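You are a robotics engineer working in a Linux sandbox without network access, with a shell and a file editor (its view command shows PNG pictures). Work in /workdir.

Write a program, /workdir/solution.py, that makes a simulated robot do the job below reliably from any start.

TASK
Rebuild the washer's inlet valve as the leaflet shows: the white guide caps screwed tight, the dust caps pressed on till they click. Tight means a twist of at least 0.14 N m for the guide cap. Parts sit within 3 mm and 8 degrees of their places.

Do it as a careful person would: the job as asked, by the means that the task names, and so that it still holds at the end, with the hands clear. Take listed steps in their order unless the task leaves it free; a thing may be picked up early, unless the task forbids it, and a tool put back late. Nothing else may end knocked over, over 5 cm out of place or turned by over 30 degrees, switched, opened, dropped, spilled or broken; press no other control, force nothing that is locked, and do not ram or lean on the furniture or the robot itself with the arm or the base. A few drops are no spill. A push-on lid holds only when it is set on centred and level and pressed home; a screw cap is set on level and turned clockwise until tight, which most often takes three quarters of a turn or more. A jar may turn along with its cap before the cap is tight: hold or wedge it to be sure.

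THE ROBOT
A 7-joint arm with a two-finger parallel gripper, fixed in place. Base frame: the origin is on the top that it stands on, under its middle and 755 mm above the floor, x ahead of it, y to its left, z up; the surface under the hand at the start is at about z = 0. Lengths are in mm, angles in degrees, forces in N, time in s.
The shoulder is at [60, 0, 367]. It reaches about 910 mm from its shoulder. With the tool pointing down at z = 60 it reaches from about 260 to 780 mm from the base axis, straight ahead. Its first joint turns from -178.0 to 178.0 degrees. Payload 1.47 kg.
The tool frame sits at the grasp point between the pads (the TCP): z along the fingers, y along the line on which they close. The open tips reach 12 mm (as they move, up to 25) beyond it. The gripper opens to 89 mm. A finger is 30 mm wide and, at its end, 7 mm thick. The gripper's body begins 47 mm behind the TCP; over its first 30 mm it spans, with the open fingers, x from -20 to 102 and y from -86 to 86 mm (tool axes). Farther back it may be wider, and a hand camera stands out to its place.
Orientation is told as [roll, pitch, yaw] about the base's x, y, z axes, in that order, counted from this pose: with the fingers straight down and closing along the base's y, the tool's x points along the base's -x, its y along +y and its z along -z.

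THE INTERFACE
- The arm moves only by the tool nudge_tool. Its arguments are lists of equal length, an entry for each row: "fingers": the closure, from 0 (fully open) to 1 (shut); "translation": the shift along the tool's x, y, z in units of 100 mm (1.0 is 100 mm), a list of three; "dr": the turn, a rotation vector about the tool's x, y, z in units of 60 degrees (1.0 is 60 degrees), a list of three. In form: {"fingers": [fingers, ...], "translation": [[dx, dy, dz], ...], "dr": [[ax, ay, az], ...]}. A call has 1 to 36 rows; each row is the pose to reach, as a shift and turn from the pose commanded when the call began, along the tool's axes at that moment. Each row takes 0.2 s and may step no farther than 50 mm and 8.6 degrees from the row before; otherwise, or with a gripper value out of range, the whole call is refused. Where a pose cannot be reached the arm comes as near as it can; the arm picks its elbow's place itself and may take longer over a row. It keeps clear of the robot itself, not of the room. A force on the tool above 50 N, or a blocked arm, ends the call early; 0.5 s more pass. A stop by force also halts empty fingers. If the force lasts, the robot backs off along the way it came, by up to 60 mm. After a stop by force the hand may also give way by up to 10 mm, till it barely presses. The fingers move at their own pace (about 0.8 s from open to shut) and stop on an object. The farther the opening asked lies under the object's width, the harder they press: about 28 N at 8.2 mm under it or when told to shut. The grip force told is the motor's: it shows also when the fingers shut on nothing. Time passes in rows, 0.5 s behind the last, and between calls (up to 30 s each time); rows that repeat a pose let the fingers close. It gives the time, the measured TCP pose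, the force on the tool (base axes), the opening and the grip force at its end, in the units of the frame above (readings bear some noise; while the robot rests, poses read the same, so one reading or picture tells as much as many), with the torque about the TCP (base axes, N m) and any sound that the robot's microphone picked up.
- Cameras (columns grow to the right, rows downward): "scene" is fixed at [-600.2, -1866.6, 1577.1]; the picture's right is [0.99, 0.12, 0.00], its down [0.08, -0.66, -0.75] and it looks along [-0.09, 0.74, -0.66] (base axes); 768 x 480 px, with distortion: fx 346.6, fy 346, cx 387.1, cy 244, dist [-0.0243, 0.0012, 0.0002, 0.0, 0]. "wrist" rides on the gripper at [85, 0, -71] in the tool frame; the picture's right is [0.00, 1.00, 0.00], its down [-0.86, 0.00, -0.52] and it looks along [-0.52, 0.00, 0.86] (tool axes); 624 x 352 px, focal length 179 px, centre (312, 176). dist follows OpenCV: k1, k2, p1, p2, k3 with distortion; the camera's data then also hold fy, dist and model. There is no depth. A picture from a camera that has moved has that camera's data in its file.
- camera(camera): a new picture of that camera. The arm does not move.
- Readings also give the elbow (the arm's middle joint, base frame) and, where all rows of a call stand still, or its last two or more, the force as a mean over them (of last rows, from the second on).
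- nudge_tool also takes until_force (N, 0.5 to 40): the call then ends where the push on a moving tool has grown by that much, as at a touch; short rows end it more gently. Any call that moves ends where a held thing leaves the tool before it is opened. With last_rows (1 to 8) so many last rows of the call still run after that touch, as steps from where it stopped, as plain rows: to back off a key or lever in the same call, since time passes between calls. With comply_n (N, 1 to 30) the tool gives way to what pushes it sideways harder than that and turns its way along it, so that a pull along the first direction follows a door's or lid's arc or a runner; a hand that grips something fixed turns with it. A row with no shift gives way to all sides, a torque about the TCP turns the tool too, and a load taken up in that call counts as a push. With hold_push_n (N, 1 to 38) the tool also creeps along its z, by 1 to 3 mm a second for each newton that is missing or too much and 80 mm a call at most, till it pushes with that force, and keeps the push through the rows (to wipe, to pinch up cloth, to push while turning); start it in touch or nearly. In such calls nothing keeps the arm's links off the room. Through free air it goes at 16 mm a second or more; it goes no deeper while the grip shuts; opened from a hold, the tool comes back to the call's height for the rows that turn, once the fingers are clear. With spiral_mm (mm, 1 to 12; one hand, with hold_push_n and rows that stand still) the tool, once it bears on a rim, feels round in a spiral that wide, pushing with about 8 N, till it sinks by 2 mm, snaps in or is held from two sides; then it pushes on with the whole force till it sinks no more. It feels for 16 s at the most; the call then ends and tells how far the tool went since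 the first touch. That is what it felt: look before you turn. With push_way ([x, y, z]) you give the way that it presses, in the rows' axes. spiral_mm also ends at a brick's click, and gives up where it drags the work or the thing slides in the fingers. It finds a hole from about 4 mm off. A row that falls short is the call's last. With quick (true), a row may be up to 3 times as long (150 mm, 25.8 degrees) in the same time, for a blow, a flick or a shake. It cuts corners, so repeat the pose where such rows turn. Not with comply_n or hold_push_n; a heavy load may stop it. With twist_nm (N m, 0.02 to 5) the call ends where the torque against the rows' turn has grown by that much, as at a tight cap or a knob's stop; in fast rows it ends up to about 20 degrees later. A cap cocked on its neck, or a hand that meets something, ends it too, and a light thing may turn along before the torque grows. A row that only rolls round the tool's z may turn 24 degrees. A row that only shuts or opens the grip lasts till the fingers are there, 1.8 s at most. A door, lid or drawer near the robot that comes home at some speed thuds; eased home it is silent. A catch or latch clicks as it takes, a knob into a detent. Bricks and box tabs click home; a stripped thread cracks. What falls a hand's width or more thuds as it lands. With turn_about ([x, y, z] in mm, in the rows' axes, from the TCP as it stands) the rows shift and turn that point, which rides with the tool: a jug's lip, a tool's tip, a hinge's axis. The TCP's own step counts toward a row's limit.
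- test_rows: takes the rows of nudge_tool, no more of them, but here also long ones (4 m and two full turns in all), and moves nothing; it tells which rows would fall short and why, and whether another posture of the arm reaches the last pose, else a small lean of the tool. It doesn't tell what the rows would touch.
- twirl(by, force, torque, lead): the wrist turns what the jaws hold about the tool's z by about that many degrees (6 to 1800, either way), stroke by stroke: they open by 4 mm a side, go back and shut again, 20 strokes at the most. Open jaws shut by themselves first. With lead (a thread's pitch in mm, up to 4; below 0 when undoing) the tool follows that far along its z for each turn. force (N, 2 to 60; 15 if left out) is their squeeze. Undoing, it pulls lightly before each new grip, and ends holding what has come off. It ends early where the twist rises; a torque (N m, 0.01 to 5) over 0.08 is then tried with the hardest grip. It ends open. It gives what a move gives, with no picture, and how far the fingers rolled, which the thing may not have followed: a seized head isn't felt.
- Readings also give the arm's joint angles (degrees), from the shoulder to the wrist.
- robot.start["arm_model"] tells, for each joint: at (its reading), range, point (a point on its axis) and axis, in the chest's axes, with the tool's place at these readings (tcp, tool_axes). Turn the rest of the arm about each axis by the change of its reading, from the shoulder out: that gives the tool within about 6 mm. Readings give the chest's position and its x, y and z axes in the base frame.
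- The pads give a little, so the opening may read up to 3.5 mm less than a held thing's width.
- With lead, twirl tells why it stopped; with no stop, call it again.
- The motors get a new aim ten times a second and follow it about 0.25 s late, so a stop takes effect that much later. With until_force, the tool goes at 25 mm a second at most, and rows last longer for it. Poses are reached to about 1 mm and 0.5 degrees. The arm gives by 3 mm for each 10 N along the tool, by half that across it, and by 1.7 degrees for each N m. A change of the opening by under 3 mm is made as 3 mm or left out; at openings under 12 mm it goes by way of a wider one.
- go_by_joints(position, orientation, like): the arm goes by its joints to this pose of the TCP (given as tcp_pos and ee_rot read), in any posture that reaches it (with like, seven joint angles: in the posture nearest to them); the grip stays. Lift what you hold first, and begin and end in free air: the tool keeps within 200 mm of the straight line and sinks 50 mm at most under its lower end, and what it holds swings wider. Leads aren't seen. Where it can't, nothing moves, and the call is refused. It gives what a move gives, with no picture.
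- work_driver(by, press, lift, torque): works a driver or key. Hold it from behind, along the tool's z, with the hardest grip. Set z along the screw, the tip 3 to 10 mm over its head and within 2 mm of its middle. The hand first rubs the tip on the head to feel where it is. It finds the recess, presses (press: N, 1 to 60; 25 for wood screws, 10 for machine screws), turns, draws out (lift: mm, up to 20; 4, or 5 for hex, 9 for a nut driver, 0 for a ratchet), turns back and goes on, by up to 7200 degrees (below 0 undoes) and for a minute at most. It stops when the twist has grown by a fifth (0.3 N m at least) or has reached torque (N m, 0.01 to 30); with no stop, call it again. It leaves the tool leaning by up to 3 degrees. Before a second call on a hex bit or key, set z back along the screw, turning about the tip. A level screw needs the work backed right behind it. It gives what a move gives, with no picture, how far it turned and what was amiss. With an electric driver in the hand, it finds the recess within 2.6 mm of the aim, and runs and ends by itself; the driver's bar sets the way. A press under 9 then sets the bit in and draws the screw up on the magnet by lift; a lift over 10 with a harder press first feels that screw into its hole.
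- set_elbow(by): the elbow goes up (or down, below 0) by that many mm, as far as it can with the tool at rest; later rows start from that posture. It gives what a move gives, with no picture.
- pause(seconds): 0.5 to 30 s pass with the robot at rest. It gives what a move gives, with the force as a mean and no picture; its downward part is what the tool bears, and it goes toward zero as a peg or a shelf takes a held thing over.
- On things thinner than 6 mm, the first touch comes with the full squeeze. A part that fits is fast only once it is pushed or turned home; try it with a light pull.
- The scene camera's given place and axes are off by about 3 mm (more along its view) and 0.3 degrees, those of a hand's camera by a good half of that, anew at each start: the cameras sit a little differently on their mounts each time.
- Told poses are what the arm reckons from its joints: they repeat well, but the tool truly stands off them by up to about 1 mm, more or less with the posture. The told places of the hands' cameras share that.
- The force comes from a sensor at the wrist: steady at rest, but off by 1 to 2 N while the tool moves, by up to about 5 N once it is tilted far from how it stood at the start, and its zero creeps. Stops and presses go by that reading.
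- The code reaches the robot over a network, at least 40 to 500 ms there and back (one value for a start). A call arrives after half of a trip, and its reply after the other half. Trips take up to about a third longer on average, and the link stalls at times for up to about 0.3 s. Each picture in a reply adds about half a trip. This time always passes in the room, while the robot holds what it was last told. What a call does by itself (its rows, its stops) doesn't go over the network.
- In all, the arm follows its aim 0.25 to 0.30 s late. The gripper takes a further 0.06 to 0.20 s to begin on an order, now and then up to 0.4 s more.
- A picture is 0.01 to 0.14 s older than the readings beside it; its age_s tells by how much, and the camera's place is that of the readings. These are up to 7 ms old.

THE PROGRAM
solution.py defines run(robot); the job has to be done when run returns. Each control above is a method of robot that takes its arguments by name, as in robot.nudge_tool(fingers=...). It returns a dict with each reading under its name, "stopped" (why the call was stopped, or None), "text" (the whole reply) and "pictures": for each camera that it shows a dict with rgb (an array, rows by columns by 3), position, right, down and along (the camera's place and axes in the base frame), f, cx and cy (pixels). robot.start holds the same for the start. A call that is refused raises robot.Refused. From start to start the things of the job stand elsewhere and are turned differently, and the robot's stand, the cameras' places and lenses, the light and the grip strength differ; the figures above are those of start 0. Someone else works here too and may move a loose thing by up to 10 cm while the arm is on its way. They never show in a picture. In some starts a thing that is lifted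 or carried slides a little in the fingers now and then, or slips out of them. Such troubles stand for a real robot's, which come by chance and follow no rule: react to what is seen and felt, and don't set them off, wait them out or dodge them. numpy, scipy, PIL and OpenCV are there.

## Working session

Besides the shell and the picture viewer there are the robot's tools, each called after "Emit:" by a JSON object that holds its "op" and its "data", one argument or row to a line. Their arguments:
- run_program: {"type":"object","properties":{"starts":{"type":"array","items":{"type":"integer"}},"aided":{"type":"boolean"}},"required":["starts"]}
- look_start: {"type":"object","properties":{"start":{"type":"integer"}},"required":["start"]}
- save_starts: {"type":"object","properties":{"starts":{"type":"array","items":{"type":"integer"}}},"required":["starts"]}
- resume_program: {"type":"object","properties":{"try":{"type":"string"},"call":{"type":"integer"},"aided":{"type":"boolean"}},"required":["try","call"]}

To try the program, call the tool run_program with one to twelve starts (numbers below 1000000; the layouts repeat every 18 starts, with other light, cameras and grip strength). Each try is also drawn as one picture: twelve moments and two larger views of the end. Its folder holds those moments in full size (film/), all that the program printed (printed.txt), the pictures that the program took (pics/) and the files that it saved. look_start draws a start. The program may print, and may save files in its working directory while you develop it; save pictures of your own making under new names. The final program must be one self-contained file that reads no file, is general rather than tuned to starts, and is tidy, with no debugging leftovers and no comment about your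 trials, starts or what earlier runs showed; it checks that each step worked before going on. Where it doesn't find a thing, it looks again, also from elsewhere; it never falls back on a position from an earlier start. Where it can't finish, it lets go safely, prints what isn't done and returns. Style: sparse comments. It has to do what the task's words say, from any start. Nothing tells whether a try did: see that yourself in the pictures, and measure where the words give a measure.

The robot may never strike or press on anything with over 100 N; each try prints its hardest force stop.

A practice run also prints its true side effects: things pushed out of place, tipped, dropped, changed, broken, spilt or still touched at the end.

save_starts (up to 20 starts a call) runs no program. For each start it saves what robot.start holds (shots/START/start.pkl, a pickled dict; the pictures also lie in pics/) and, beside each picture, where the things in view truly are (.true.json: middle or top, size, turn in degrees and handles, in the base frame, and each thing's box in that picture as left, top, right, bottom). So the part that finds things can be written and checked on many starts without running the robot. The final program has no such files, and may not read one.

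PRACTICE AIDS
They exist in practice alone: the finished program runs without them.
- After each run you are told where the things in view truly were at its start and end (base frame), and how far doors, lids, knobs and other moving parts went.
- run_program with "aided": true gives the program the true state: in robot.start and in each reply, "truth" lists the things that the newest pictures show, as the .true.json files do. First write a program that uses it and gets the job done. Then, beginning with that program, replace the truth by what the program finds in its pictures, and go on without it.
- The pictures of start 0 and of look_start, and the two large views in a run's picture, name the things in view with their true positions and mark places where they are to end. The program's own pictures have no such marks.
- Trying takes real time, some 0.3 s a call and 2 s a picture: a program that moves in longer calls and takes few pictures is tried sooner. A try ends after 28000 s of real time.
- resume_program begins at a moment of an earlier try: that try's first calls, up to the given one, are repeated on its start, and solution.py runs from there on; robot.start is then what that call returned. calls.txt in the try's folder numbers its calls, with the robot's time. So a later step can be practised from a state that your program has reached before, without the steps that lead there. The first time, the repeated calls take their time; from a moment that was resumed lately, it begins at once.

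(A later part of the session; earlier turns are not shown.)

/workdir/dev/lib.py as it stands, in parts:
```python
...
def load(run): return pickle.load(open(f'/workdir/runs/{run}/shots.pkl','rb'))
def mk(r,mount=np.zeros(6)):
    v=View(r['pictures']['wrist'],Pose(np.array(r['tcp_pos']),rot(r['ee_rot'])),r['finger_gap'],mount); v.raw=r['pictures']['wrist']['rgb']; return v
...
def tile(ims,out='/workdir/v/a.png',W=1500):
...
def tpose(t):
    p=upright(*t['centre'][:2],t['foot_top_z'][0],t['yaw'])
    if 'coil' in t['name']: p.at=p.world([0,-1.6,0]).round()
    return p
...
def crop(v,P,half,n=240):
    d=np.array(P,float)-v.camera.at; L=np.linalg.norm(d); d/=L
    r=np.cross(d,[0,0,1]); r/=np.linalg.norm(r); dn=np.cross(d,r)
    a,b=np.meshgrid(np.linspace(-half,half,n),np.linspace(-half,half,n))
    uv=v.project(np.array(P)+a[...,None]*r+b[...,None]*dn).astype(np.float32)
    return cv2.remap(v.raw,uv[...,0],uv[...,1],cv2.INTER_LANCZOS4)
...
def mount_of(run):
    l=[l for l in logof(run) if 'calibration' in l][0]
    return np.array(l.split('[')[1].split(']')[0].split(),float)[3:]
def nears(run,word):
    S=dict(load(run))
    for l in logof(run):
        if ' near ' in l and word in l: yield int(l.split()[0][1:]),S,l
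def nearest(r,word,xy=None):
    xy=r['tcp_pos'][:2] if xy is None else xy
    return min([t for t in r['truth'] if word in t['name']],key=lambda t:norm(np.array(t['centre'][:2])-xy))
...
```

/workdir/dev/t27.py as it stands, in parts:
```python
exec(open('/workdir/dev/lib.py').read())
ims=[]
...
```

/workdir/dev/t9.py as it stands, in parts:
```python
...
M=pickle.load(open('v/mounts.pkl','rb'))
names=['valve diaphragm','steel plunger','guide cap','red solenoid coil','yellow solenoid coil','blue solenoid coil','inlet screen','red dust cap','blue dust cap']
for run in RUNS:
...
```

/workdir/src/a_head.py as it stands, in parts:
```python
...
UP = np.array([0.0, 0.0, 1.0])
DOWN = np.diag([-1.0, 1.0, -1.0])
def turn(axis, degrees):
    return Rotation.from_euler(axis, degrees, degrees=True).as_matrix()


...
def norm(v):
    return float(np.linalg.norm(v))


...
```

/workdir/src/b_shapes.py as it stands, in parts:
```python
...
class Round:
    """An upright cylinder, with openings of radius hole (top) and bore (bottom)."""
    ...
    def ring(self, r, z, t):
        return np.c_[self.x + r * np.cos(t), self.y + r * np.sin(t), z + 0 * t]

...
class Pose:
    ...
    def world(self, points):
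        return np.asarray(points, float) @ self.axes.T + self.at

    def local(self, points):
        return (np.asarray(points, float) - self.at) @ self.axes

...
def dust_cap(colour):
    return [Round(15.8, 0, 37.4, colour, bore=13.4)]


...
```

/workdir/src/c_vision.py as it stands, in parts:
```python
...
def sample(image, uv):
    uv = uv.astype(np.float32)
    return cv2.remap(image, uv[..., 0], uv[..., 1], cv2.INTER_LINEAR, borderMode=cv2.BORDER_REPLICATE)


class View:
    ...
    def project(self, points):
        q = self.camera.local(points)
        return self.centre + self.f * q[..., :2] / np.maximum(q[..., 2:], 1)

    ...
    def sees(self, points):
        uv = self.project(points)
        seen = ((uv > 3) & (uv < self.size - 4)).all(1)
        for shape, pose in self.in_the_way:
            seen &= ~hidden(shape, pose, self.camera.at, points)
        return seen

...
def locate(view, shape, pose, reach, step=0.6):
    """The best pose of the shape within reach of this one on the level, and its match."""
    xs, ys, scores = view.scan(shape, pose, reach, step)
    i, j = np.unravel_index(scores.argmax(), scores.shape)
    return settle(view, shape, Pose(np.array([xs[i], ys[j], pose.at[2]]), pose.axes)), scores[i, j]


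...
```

View /workdir/v/a.png

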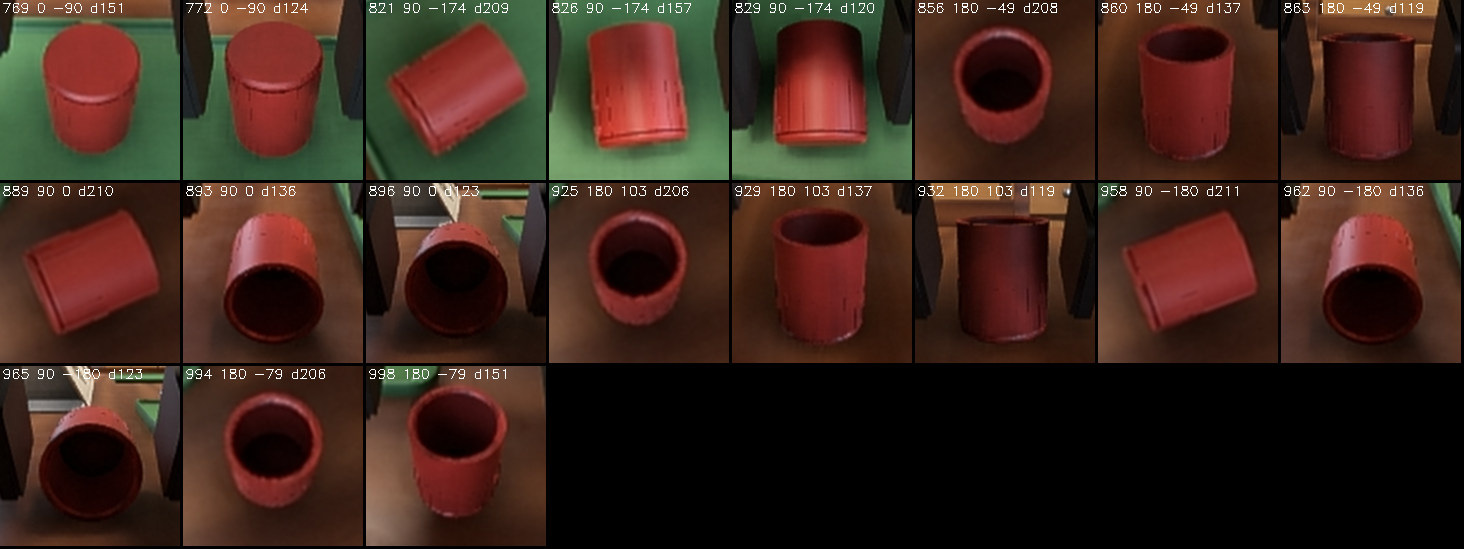

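```bash
cd /workdir; awk '{n=substr($1,2)+0; if (n>=394 && n<=513) print}' runs/014_start20/log.txt | grep -v reaches | cut -c1-175 | awk '/step/{c++; if(c%4) next} {print}' | head -60; cat > dev/t28.py <<'E'
exec(open('/workdir/dev/lib.py').read())
ims=[]
for run,ns in (('014_start32',(543,)),('014_start35',(122,127)),('013_start30',(63,422)),('013_start28',(155,248)),('013_start27',(129,))):
  S=dict(load(run)); m=mount_of(run)
  for n in ns:
    r=S[n]; v=mk(r,m)
    T=[t for t in r['truth'] if t['tilt']>5 and 'leaflet' not in t['name']] or [t for t in r['truth'] if 'blue sol' in t['name']]
    t=min(T,key=lambda t:norm(np.array(t['centre'])-v.camera.at))
    im=crop(v,t['centre'],45,240); cv2.putText(im,f"{n} {t['name'][:8]} {t['tilt']} d{norm(np.array(t['centre'])-v.camera.at):.0f}",(2,12),0,0.45,(255,255,255),1); ims.append(im)
ims.append(cv2.imread('/workdir/start0/pics/000_scene.png')[...,::-1])
tile(ims,W=1300)
E
python dev/t28.py
```

```text
#394    pic t605 [246.20 -191.90 134.80] gap 88.80 J [91 19 -128 168 33 28 -68] [steel plunger [206.00 -192.00 62.00] -92.00 0 47.00] [[[226.00 -192.00] -92.00]]  
#394 valve [225.69 -192.10] -92.05 0.42
#394 check 0.59 -0.50
#394 ===== guide cap [0 -20]
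#398 >> out of reach, approached as far as the arm can: row 3 (row 3: the arm would meet the robot's body; short by 20.0 mm and 0.0 degrees) [288.30 -19.40 149.70] [286.10 25.
#399 >> out of reach, approached as far as the arm can: row 1 (row 1: the arm would meet the robot's body; short by 28.0 mm and 0.0 degrees) [286.10 25.10 150.10] [286.20 25.1
#401 >> out of reach, approached as far as the arm can: row 1 (row 1: the arm would meet the robot's body; short by 38.0 mm and 0.0 degrees) [286.20 25.10 150.10] [286.20 25.1
#405    pic t623 [267.30 99.00 150.30] gap 88.80 J [24 -28 2 177 2 31 24] [guide cap [300.00 95.00 35.00] -90.00 0 5.00] [[[226.00 -192.00] -92.00]]  
#405 stock guide cap 299 94 35 1.11; guide cap 299 24 35 0.83;
#406 grasp -5.00 [0.00 -1.33 180.00] 52 [0.30 0.00 37.02] None
#409    pic t631 [299.20 94.20 97.30] gap 52.00 J [22 -3 0 170 1 14 21] [guide cap [300.00 95.00 35.00] -90.00 0 5.00] [[[226.00 -192.00] -92.00]]  
#409 near guide cap 0.63 [299.42 95.63 5.00] -90.00
#412    pic t636 [300.20 95.60 42.70] gap 52.00 J [21 15 1 168 3 -1 20] [guide cap [300.00 95.00 35.00] -90.00 0 5.00] [[[226.00 -192.00] -92.00]]  
#412 between 0.56 [-0.18 -0.23 0.00]
#421    pic t648 [206.00 -191.50 126.20] gap 38.00 J [-22 -19 -39 173 -30 26 -30] [guide cap [206.00 -192.00 120.00] -92.00 0 90.00] [[[226.00 -192.00] -92.00]]  
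#421 valve [226.05 -191.61] -92.18 0.62
#421 in hand 0.56
#424 down 40.00 [0.00 0.00] [-2.00 1.30 -0.30]
#429    pic t664 [246.30 -191.80 134.40] gap 88.80 J [-12 -16 -41 169 -26 26 -28] [guide cap [205.00 -189.00 70.00] -102.00 0 40.00] [[[224.00 -191.00] -93.00]]  
#429 valve [223.88 -190.26] -93.31 0.46
#429 check 0.49 6.00
#437   stroke 249.70 [-0.01 0.03 0.06] [-0.40 -0.60 0.60] [-0.01 -0.09 -0.14] [42 23 -74 167 76 22 75]
#445   stroke 499.90 [0.19 -0.14 0.05] [-5.80 6.90 7.00] [-2.21 2.61 -0.25] [44 27 -75 167 80 27 122]
#453   stroke 750.20 [0.22 0.01 0.06] [-3.70 5.90 0.00] [-0.61 2.21 -0.56] [42 26 -72 167 78 25 125]
#461   stroke 1000.00 [0.16 0.02 0.06] [-0.40 5.30 4.70] [-0.01 1.41 -0.27] [39 23 -70 167 78 22 124]
#468   stroke 1072.50 [0.09 0.07 -0.14] [-6.10 6.50 18.00] [0.00 0.00 0.00] [2 6 -40 171 47 6 -32]
#473   step [0.09 0.16 0.09] [-6.30 10.80 26.80] [-0.30 0.80 0.00]
#486   step [0.17 0.34 0.24] [-7.20 8.10 25.10] [-0.20 0.90 0.20]
#497   step [0.11 0.25 0.58] [-3.90 3.30 16.30] [-0.10 0.20 0.90]
#498 screwed 1096.50
#504    pic t777 [243.70 -189.00 135.00] gap 88.40 J [92 20 -128 169 35 28 -70] [guide cap [203.00 -186.00 64.00] -117.00 0 34.00] [[[222.00 -190.00] -102.00]]  
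#504 valve [215.92 -186.50] -96.52 0.22
#510    pic t787 [300.30 -249.50 250.30] gap 88.40 J [-44 -18 -2 148 -1 49 -45] [guide cap [189.00 -248.00 64.00] -102.00 0 34.00] [[[222.00 -190.00] -102.00]]  
#510 spotted [221.88 -189.31 0.00] -101.74
#513    pic t793 [241.50 -189.60 149.90] gap 88.40 J [-44 -19 -3 170 -2 28 -45] [guide cap [203.00 -186.00 64.00] -117.00 0 34.00] [[[222.00 -190.00] -102.00]]  
#513 valve [221.63 -189.48] -101.74 0.50
```

View /workdir/v/a.png

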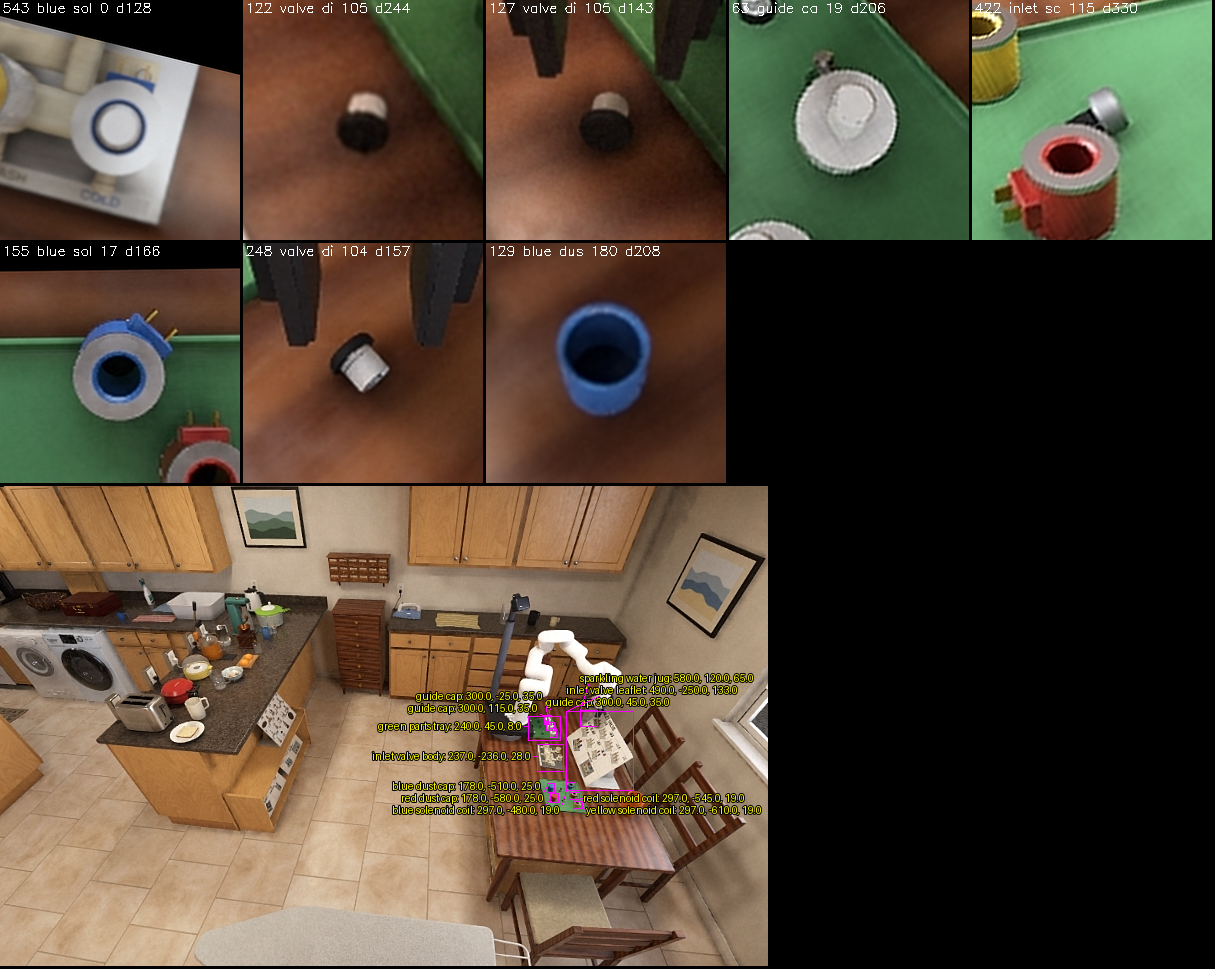

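```bash
cd /workdir; cat > dev/t29.py <<'E'
exec(open('/workdir/dev/lib.py').read())
import os
runs=[os.path.basename(p) for p in sorted(glob.glob('/workdir/runs/01[24]_start*'))]
D=[]
for run in runs:
    m=mount_of(run)
    for n,S,l in nears(run,'dust cap'):
        r=S[n]; c=l.split()[2]; t=nearest(r,c+' dust')
        if t['tilt']==0: D.append((mk(r,m),c,tpose(t)))
print(len(D))
def ev(f):
    o=[]
    for v,c,p in D:
        q,s=locate(v,f(c),p,2.4); o.append([s,*(q.at-p.at)[:2]])
    o=np.array(o); return o.mean(0),o.std(0)
print('old',*ev(dust_cap))
for seam in (35,36,37):
  for top,rt in ((38,15.5),(38.5,15),(39,14.5),(39,15.5)):
    print(seam,top,rt,*ev(lambda c:[Round(15.8,0,seam,c,bore=13.4),Round(rt,seam,top,c)]))
E
python dev/t29.py
```

```text
27
old [ 0.69 -0.07 -0.05] [0.03 0.69 0.51]
35 38 15.5 [ 0.64 -0.62 -0.21] [0.02 0.97 0.5 ]
35 38.5 15 [ 0.63 -0.53 -0.16] [0.02 0.71 0.5 ]
35 39 14.5 [ 0.62  0.   -0.09] [0.02 0.68 0.52]
35 39 15.5 [ 0.63 -1.   -0.25] [0.02 0.82 0.5 ]
36 38 15.5 [ 0.66 -0.24 -0.11] [0.03 0.72 0.52]
36 38.5 15 [ 0.64 -0.3  -0.16] [0.02 0.7  0.51]
36 39 14.5 [ 0.63  0.14 -0.07] [0.02 0.72 0.52]
36 39 15.5 [ 0.64 -0.45 -0.13] [0.02 0.92 0.52]
37 38 15.5 [ 0.67 -0.06 -0.06] [0.02 0.7  0.51]
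37 38.5 15 [ 0.65 -0.29 -0.11] [0.02 0.7  0.5 ]
37 39 14.5 [ 0.64 -0.27 -0.03] [0.02 0.7  0.51]
37 39 15.5 [ 0.65 -0.03 -0.06] [0.02 0.67 0.51]
```

```bash
cd /workdir; cat > dev/t30.py <<'E'
exec(open('/workdir/dev/lib.py').read())
D=[]
for run in ('014_start20','013_start27','013_start29','012_start19'):
    m=mount_of(run)
    for n,r in load(run):
        for t in r['truth'] or []:
            if 'dust' in t['name'] and t['tilt'] in (90,180) and t['centre'][2]<25:
                v=mk(r,m); c=np.array(t['centre'],float)
                if norm(c-v.camera.at)<250 and v.sees(c[None])[0] and norm(c-r['tcp_pos'])>40: D.append((run[-7:],n,v,t,c))
print(len(D))
F={'old':dust_cap,'36/39':lambda c:[Round(15.8,0,36,c,bore=13.4),Round(14.5,36,39,c)],'36/38':lambda c:[Round(15.8,0,36,c,bore=13.4),Round(15.5,36,38,c)]}
ims=[]
for run,n,v,t,c in D[::2]:
    out=[];col=t['name'].split()[0]
    for k,f in F.items():
        if t['tilt']==90:
            A=[turn('z',h)@turn('y',90) for h in range(0,360,10)]
        else: A=[DOWN,np.eye(3)]
        R=[locate(v,f(col),Pose(c-19.5*a[:,2],a),3,1) for a in A]; s=np.array([x[1] for x in R]); i=s.argmax(); j=(i+len(A)//2)%len(A)
        out.append(f'{k}: {i*10 if len(A)>2 else i} {s[i]:.2f}/{s[j]:.2f}')
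        if k=='36/38':
            im=crop(v,c,32,150); 
            cv2.putText(im,f"{n}",(2,12),0,0.45,(255,255,255),1)
            d=c-v.camera.at; d/=norm(d); rr=np.cross(d,UP); rr/=norm(rr); dn=np.cross(d,rr); e=R[i][0].at-c
            cv2.circle(im,(int(75+e@rr*75/32),int(75+e@dn*75/32)),3,(255,255,0),-1); ims.append(im)
    print(run,n,t['tilt'],'%.0f'%norm(c-v.camera.at),out)
tile(ims,W=1400)
E
python dev/t30.py
```

```text
58
start20 821 90 209 ['old: 100 0.52/0.51', '36/39: 100 0.44/0.40', '36/38: 100 0.38/0.37']
start20 856 180 208 ['old: 0 0.75/0.72', '36/39: 0 0.75/0.74', '36/38: 0 0.74/0.73']
start20 889 90 210 ['old: 90 0.56/0.54', '36/39: 90 0.46/0.46', '36/38: 90 0.50/0.41']
start20 925 180 206 ['old: 0 0.68/0.63', '36/39: 0 0.69/0.67', '36/38: 0 0.68/0.66']
start20 958 90 211 ['old: 90 0.56/0.56', '36/39: 90 0.46/0.46', '36/38: 90 0.48/0.38']
start20 994 180 206 ['old: 0 0.70/0.68', '36/39: 1 0.72/0.70', '36/38: 1 0.69/0.69']
start20 1140 180 234 ['old: 0 0.74/0.72', '36/39: 1 0.72/0.68', '36/38: 1 0.72/0.59']
start20 1155 180 136 ['old: 1 0.57/0.57', '36/39: 0 0.53/0.46', '36/38: 1 0.52/0.50']
start20 1188 90 135 ['old: 90 0.57/0.53', '36/39: 90 0.61/0.53', '36/38: 90 0.58/0.44']
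start20 1224 180 137 ['old: 1 0.56/0.55', '36/39: 0 0.50/0.45', '36/38: 1 0.52/0.46']
start20 1257 90 137 ['old: 90 0.59/0.57', '36/39: 90 0.61/0.56', '36/38: 90 0.63/0.47']
start20 1293 180 137 ['old: 0 0.61/0.58', '36/39: 0 0.54/0.48', '36/38: 1 0.52/0.49']
start20 1326 90 137 ['old: 90 0.59/0.57', '36/39: 90 0.62/0.56', '36/38: 90 0.63/0.44']
start20 1362 180 136 ['old: 1 0.58/0.58', '36/39: 0 0.52/0.48', '36/38: 1 0.51/0.50']
start20 1395 90 136 ['old: 90 0.56/0.55', '36/39: 90 0.59/0.53', '36/38: 90 0.60/0.42']
start27 79 180 208 ['old: 1 0.78/0.68', '36/39: 1 0.79/0.69', '36/38: 1 0.79/0.63']
start27 104 180 160 ['old: 1 0.76/0.75', '36/39: 0 0.75/0.74', '36/38: 1 0.73/0.58']
start27 129 180 208 ['old: 1 0.77/0.70', '36/39: 1 0.78/0.71', '36/38: 1 0.78/0.64']
start27 219 180 208 ['old: 1 0.78/0.65', '36/39: 1 0.79/0.65', '36/38: 1 0.79/0.61']
start27 317 180 208 ['old: 1 0.78/0.67', '36/39: 1 0.80/0.67', '36/38: 1 0.79/0.62']
start27 413 180 208 ['old: 1 0.79/0.67', '36/39: 1 0.81/0.67', '36/38: 1 0.80/0.61']
start29 85 180 210 ['old: 0 0.69/0.67', '36/39: 1 0.71/0.69', '36/38: 1 0.70/0.69']
start29 107 90 213 ['old: 270 0.51/0.51', '36/39: 90 0.44/0.36', '36/38: 90 0.46/0.33']
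start29 131 180 209 ['old: 1 0.64/0.62', '36/39: 1 0.69/0.63', '36/38: 1 0.67/0.62']
start29 156 180 156 ['old: 0 0.78/0.75', '36/39: 0 0.78/0.74', '36/38: 1 0.73/0.67']
start29 177 180 152 ['old: 0 0.79/0.77', '36/39: 0 0.79/0.76', '36/38: 0 0.76/0.75']
start29 183 180 119 ['old: 0 0.75/0.74', '36/39: 0 0.76/0.71', '36/38: 0 0.70/0.69']
start29 285 180 239 ['old: 0 0.72/0.72', '36/39: 1 0.71/0.68', '36/38: 1 0.72/0.62']
start29 329 180 209 ['old: 1 0.67/0.64', '36/39: 1 0.72/0.63', '36/38: 1 0.71/0.64']
```

View /workdir/v/a.png

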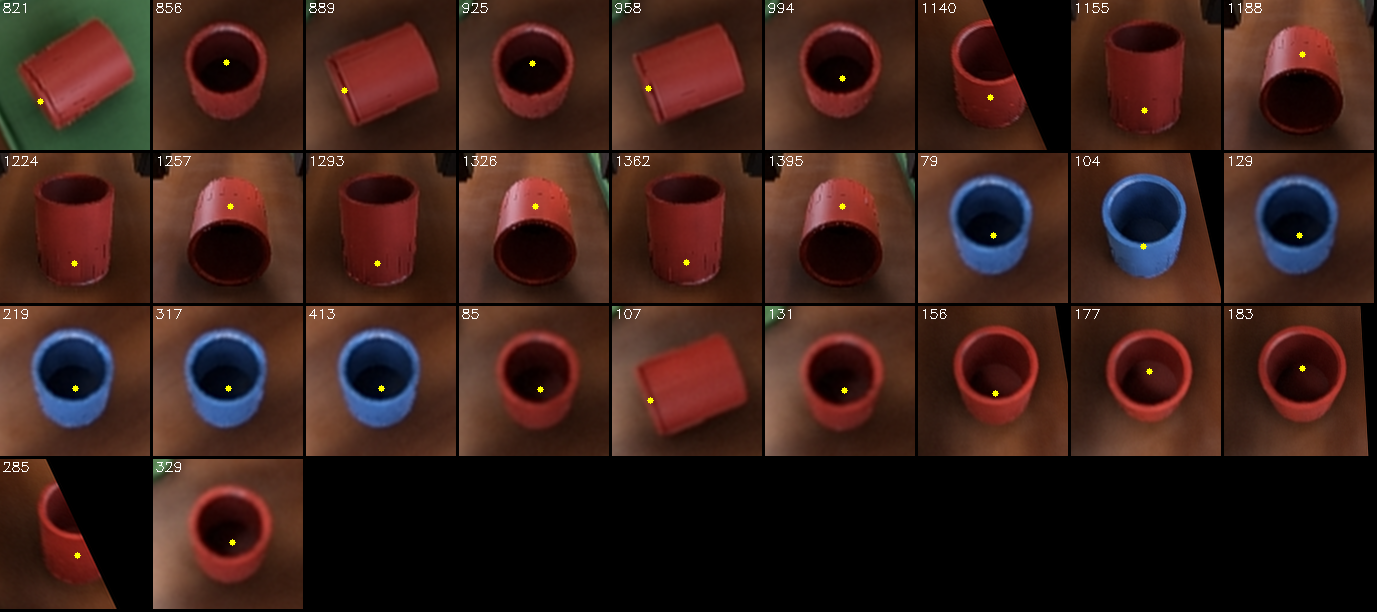

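```bash
cd /workdir; cat > dev/t31.py <<'E'
exec(open('/workdir/dev/lib.py').read())
def ratio(v,p,r=14.3):
    side=p.local(v.camera.at)[2]>19; z=37.4*side; t=np.linspace(0,2*np.pi,24,endpoint=False); R=Round(1,0,1,'')
    a,b=(np.median(sample(v.rgb.max(2),v.project(p.world(R.ring(q,z,t)))[None])) for q in (6,r))
    e=p.local(v.camera.at)-[0,0,z]
    return a/b,abs(e[2])/norm(e)
ims=[];res={0:[],180:[]}
for run in ('014_start20','013_start27','013_start29','012_start19','014_start33','014_start32','014_start36'):
    m=mount_of(run)
    for n,r in load(run):
        for t in r['truth'] or []:
            if 'dust' in t['name'] and t['tilt'] in (0,90,180) and t['centre'][2]<26:
                v=mk(r,m); c=np.array(t['centre'],float); d=norm(c-v.camera.at)
                if d<215 and v.sees(c[None])[0] and norm(c-r['tcp_pos'])>40:
                    col=t['name'].split()[0]
                    A=[turn('z',h)@turn('y',90) for h in range(0,360,10)] if t['tilt']==90 else [DOWN,np.eye(3)]
                    p,s=max((locate(v,dust_cap(col),Pose(c-19.5*a[:,2],a),3,1) for a in A),key=lambda f:f[1])
                    q,cs=ratio(v,p)
                    if t['tilt']==90:
                        im=crop(v,c,32,150); cv2.putText(im,f"{n} {q:.2f} c{cs:.2f}",(2,12),0,0.45,(255,255,255),1); ims.append(im)
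                    else: res[t['tilt']].append(q)
for k in res: print(k,len(res[k]),np.sort(res[k])[[0,1,2,len(res[k])//2,-3,-2,-1]])
tile(ims,W=1400)
E
python dev/t31.py
```

```text
0 94 [0.93 0.97 0.97 1.04 1.22 1.28 1.56]
180 36 [0.14 0.14 0.14 0.24 0.4  0.41 0.42]
```

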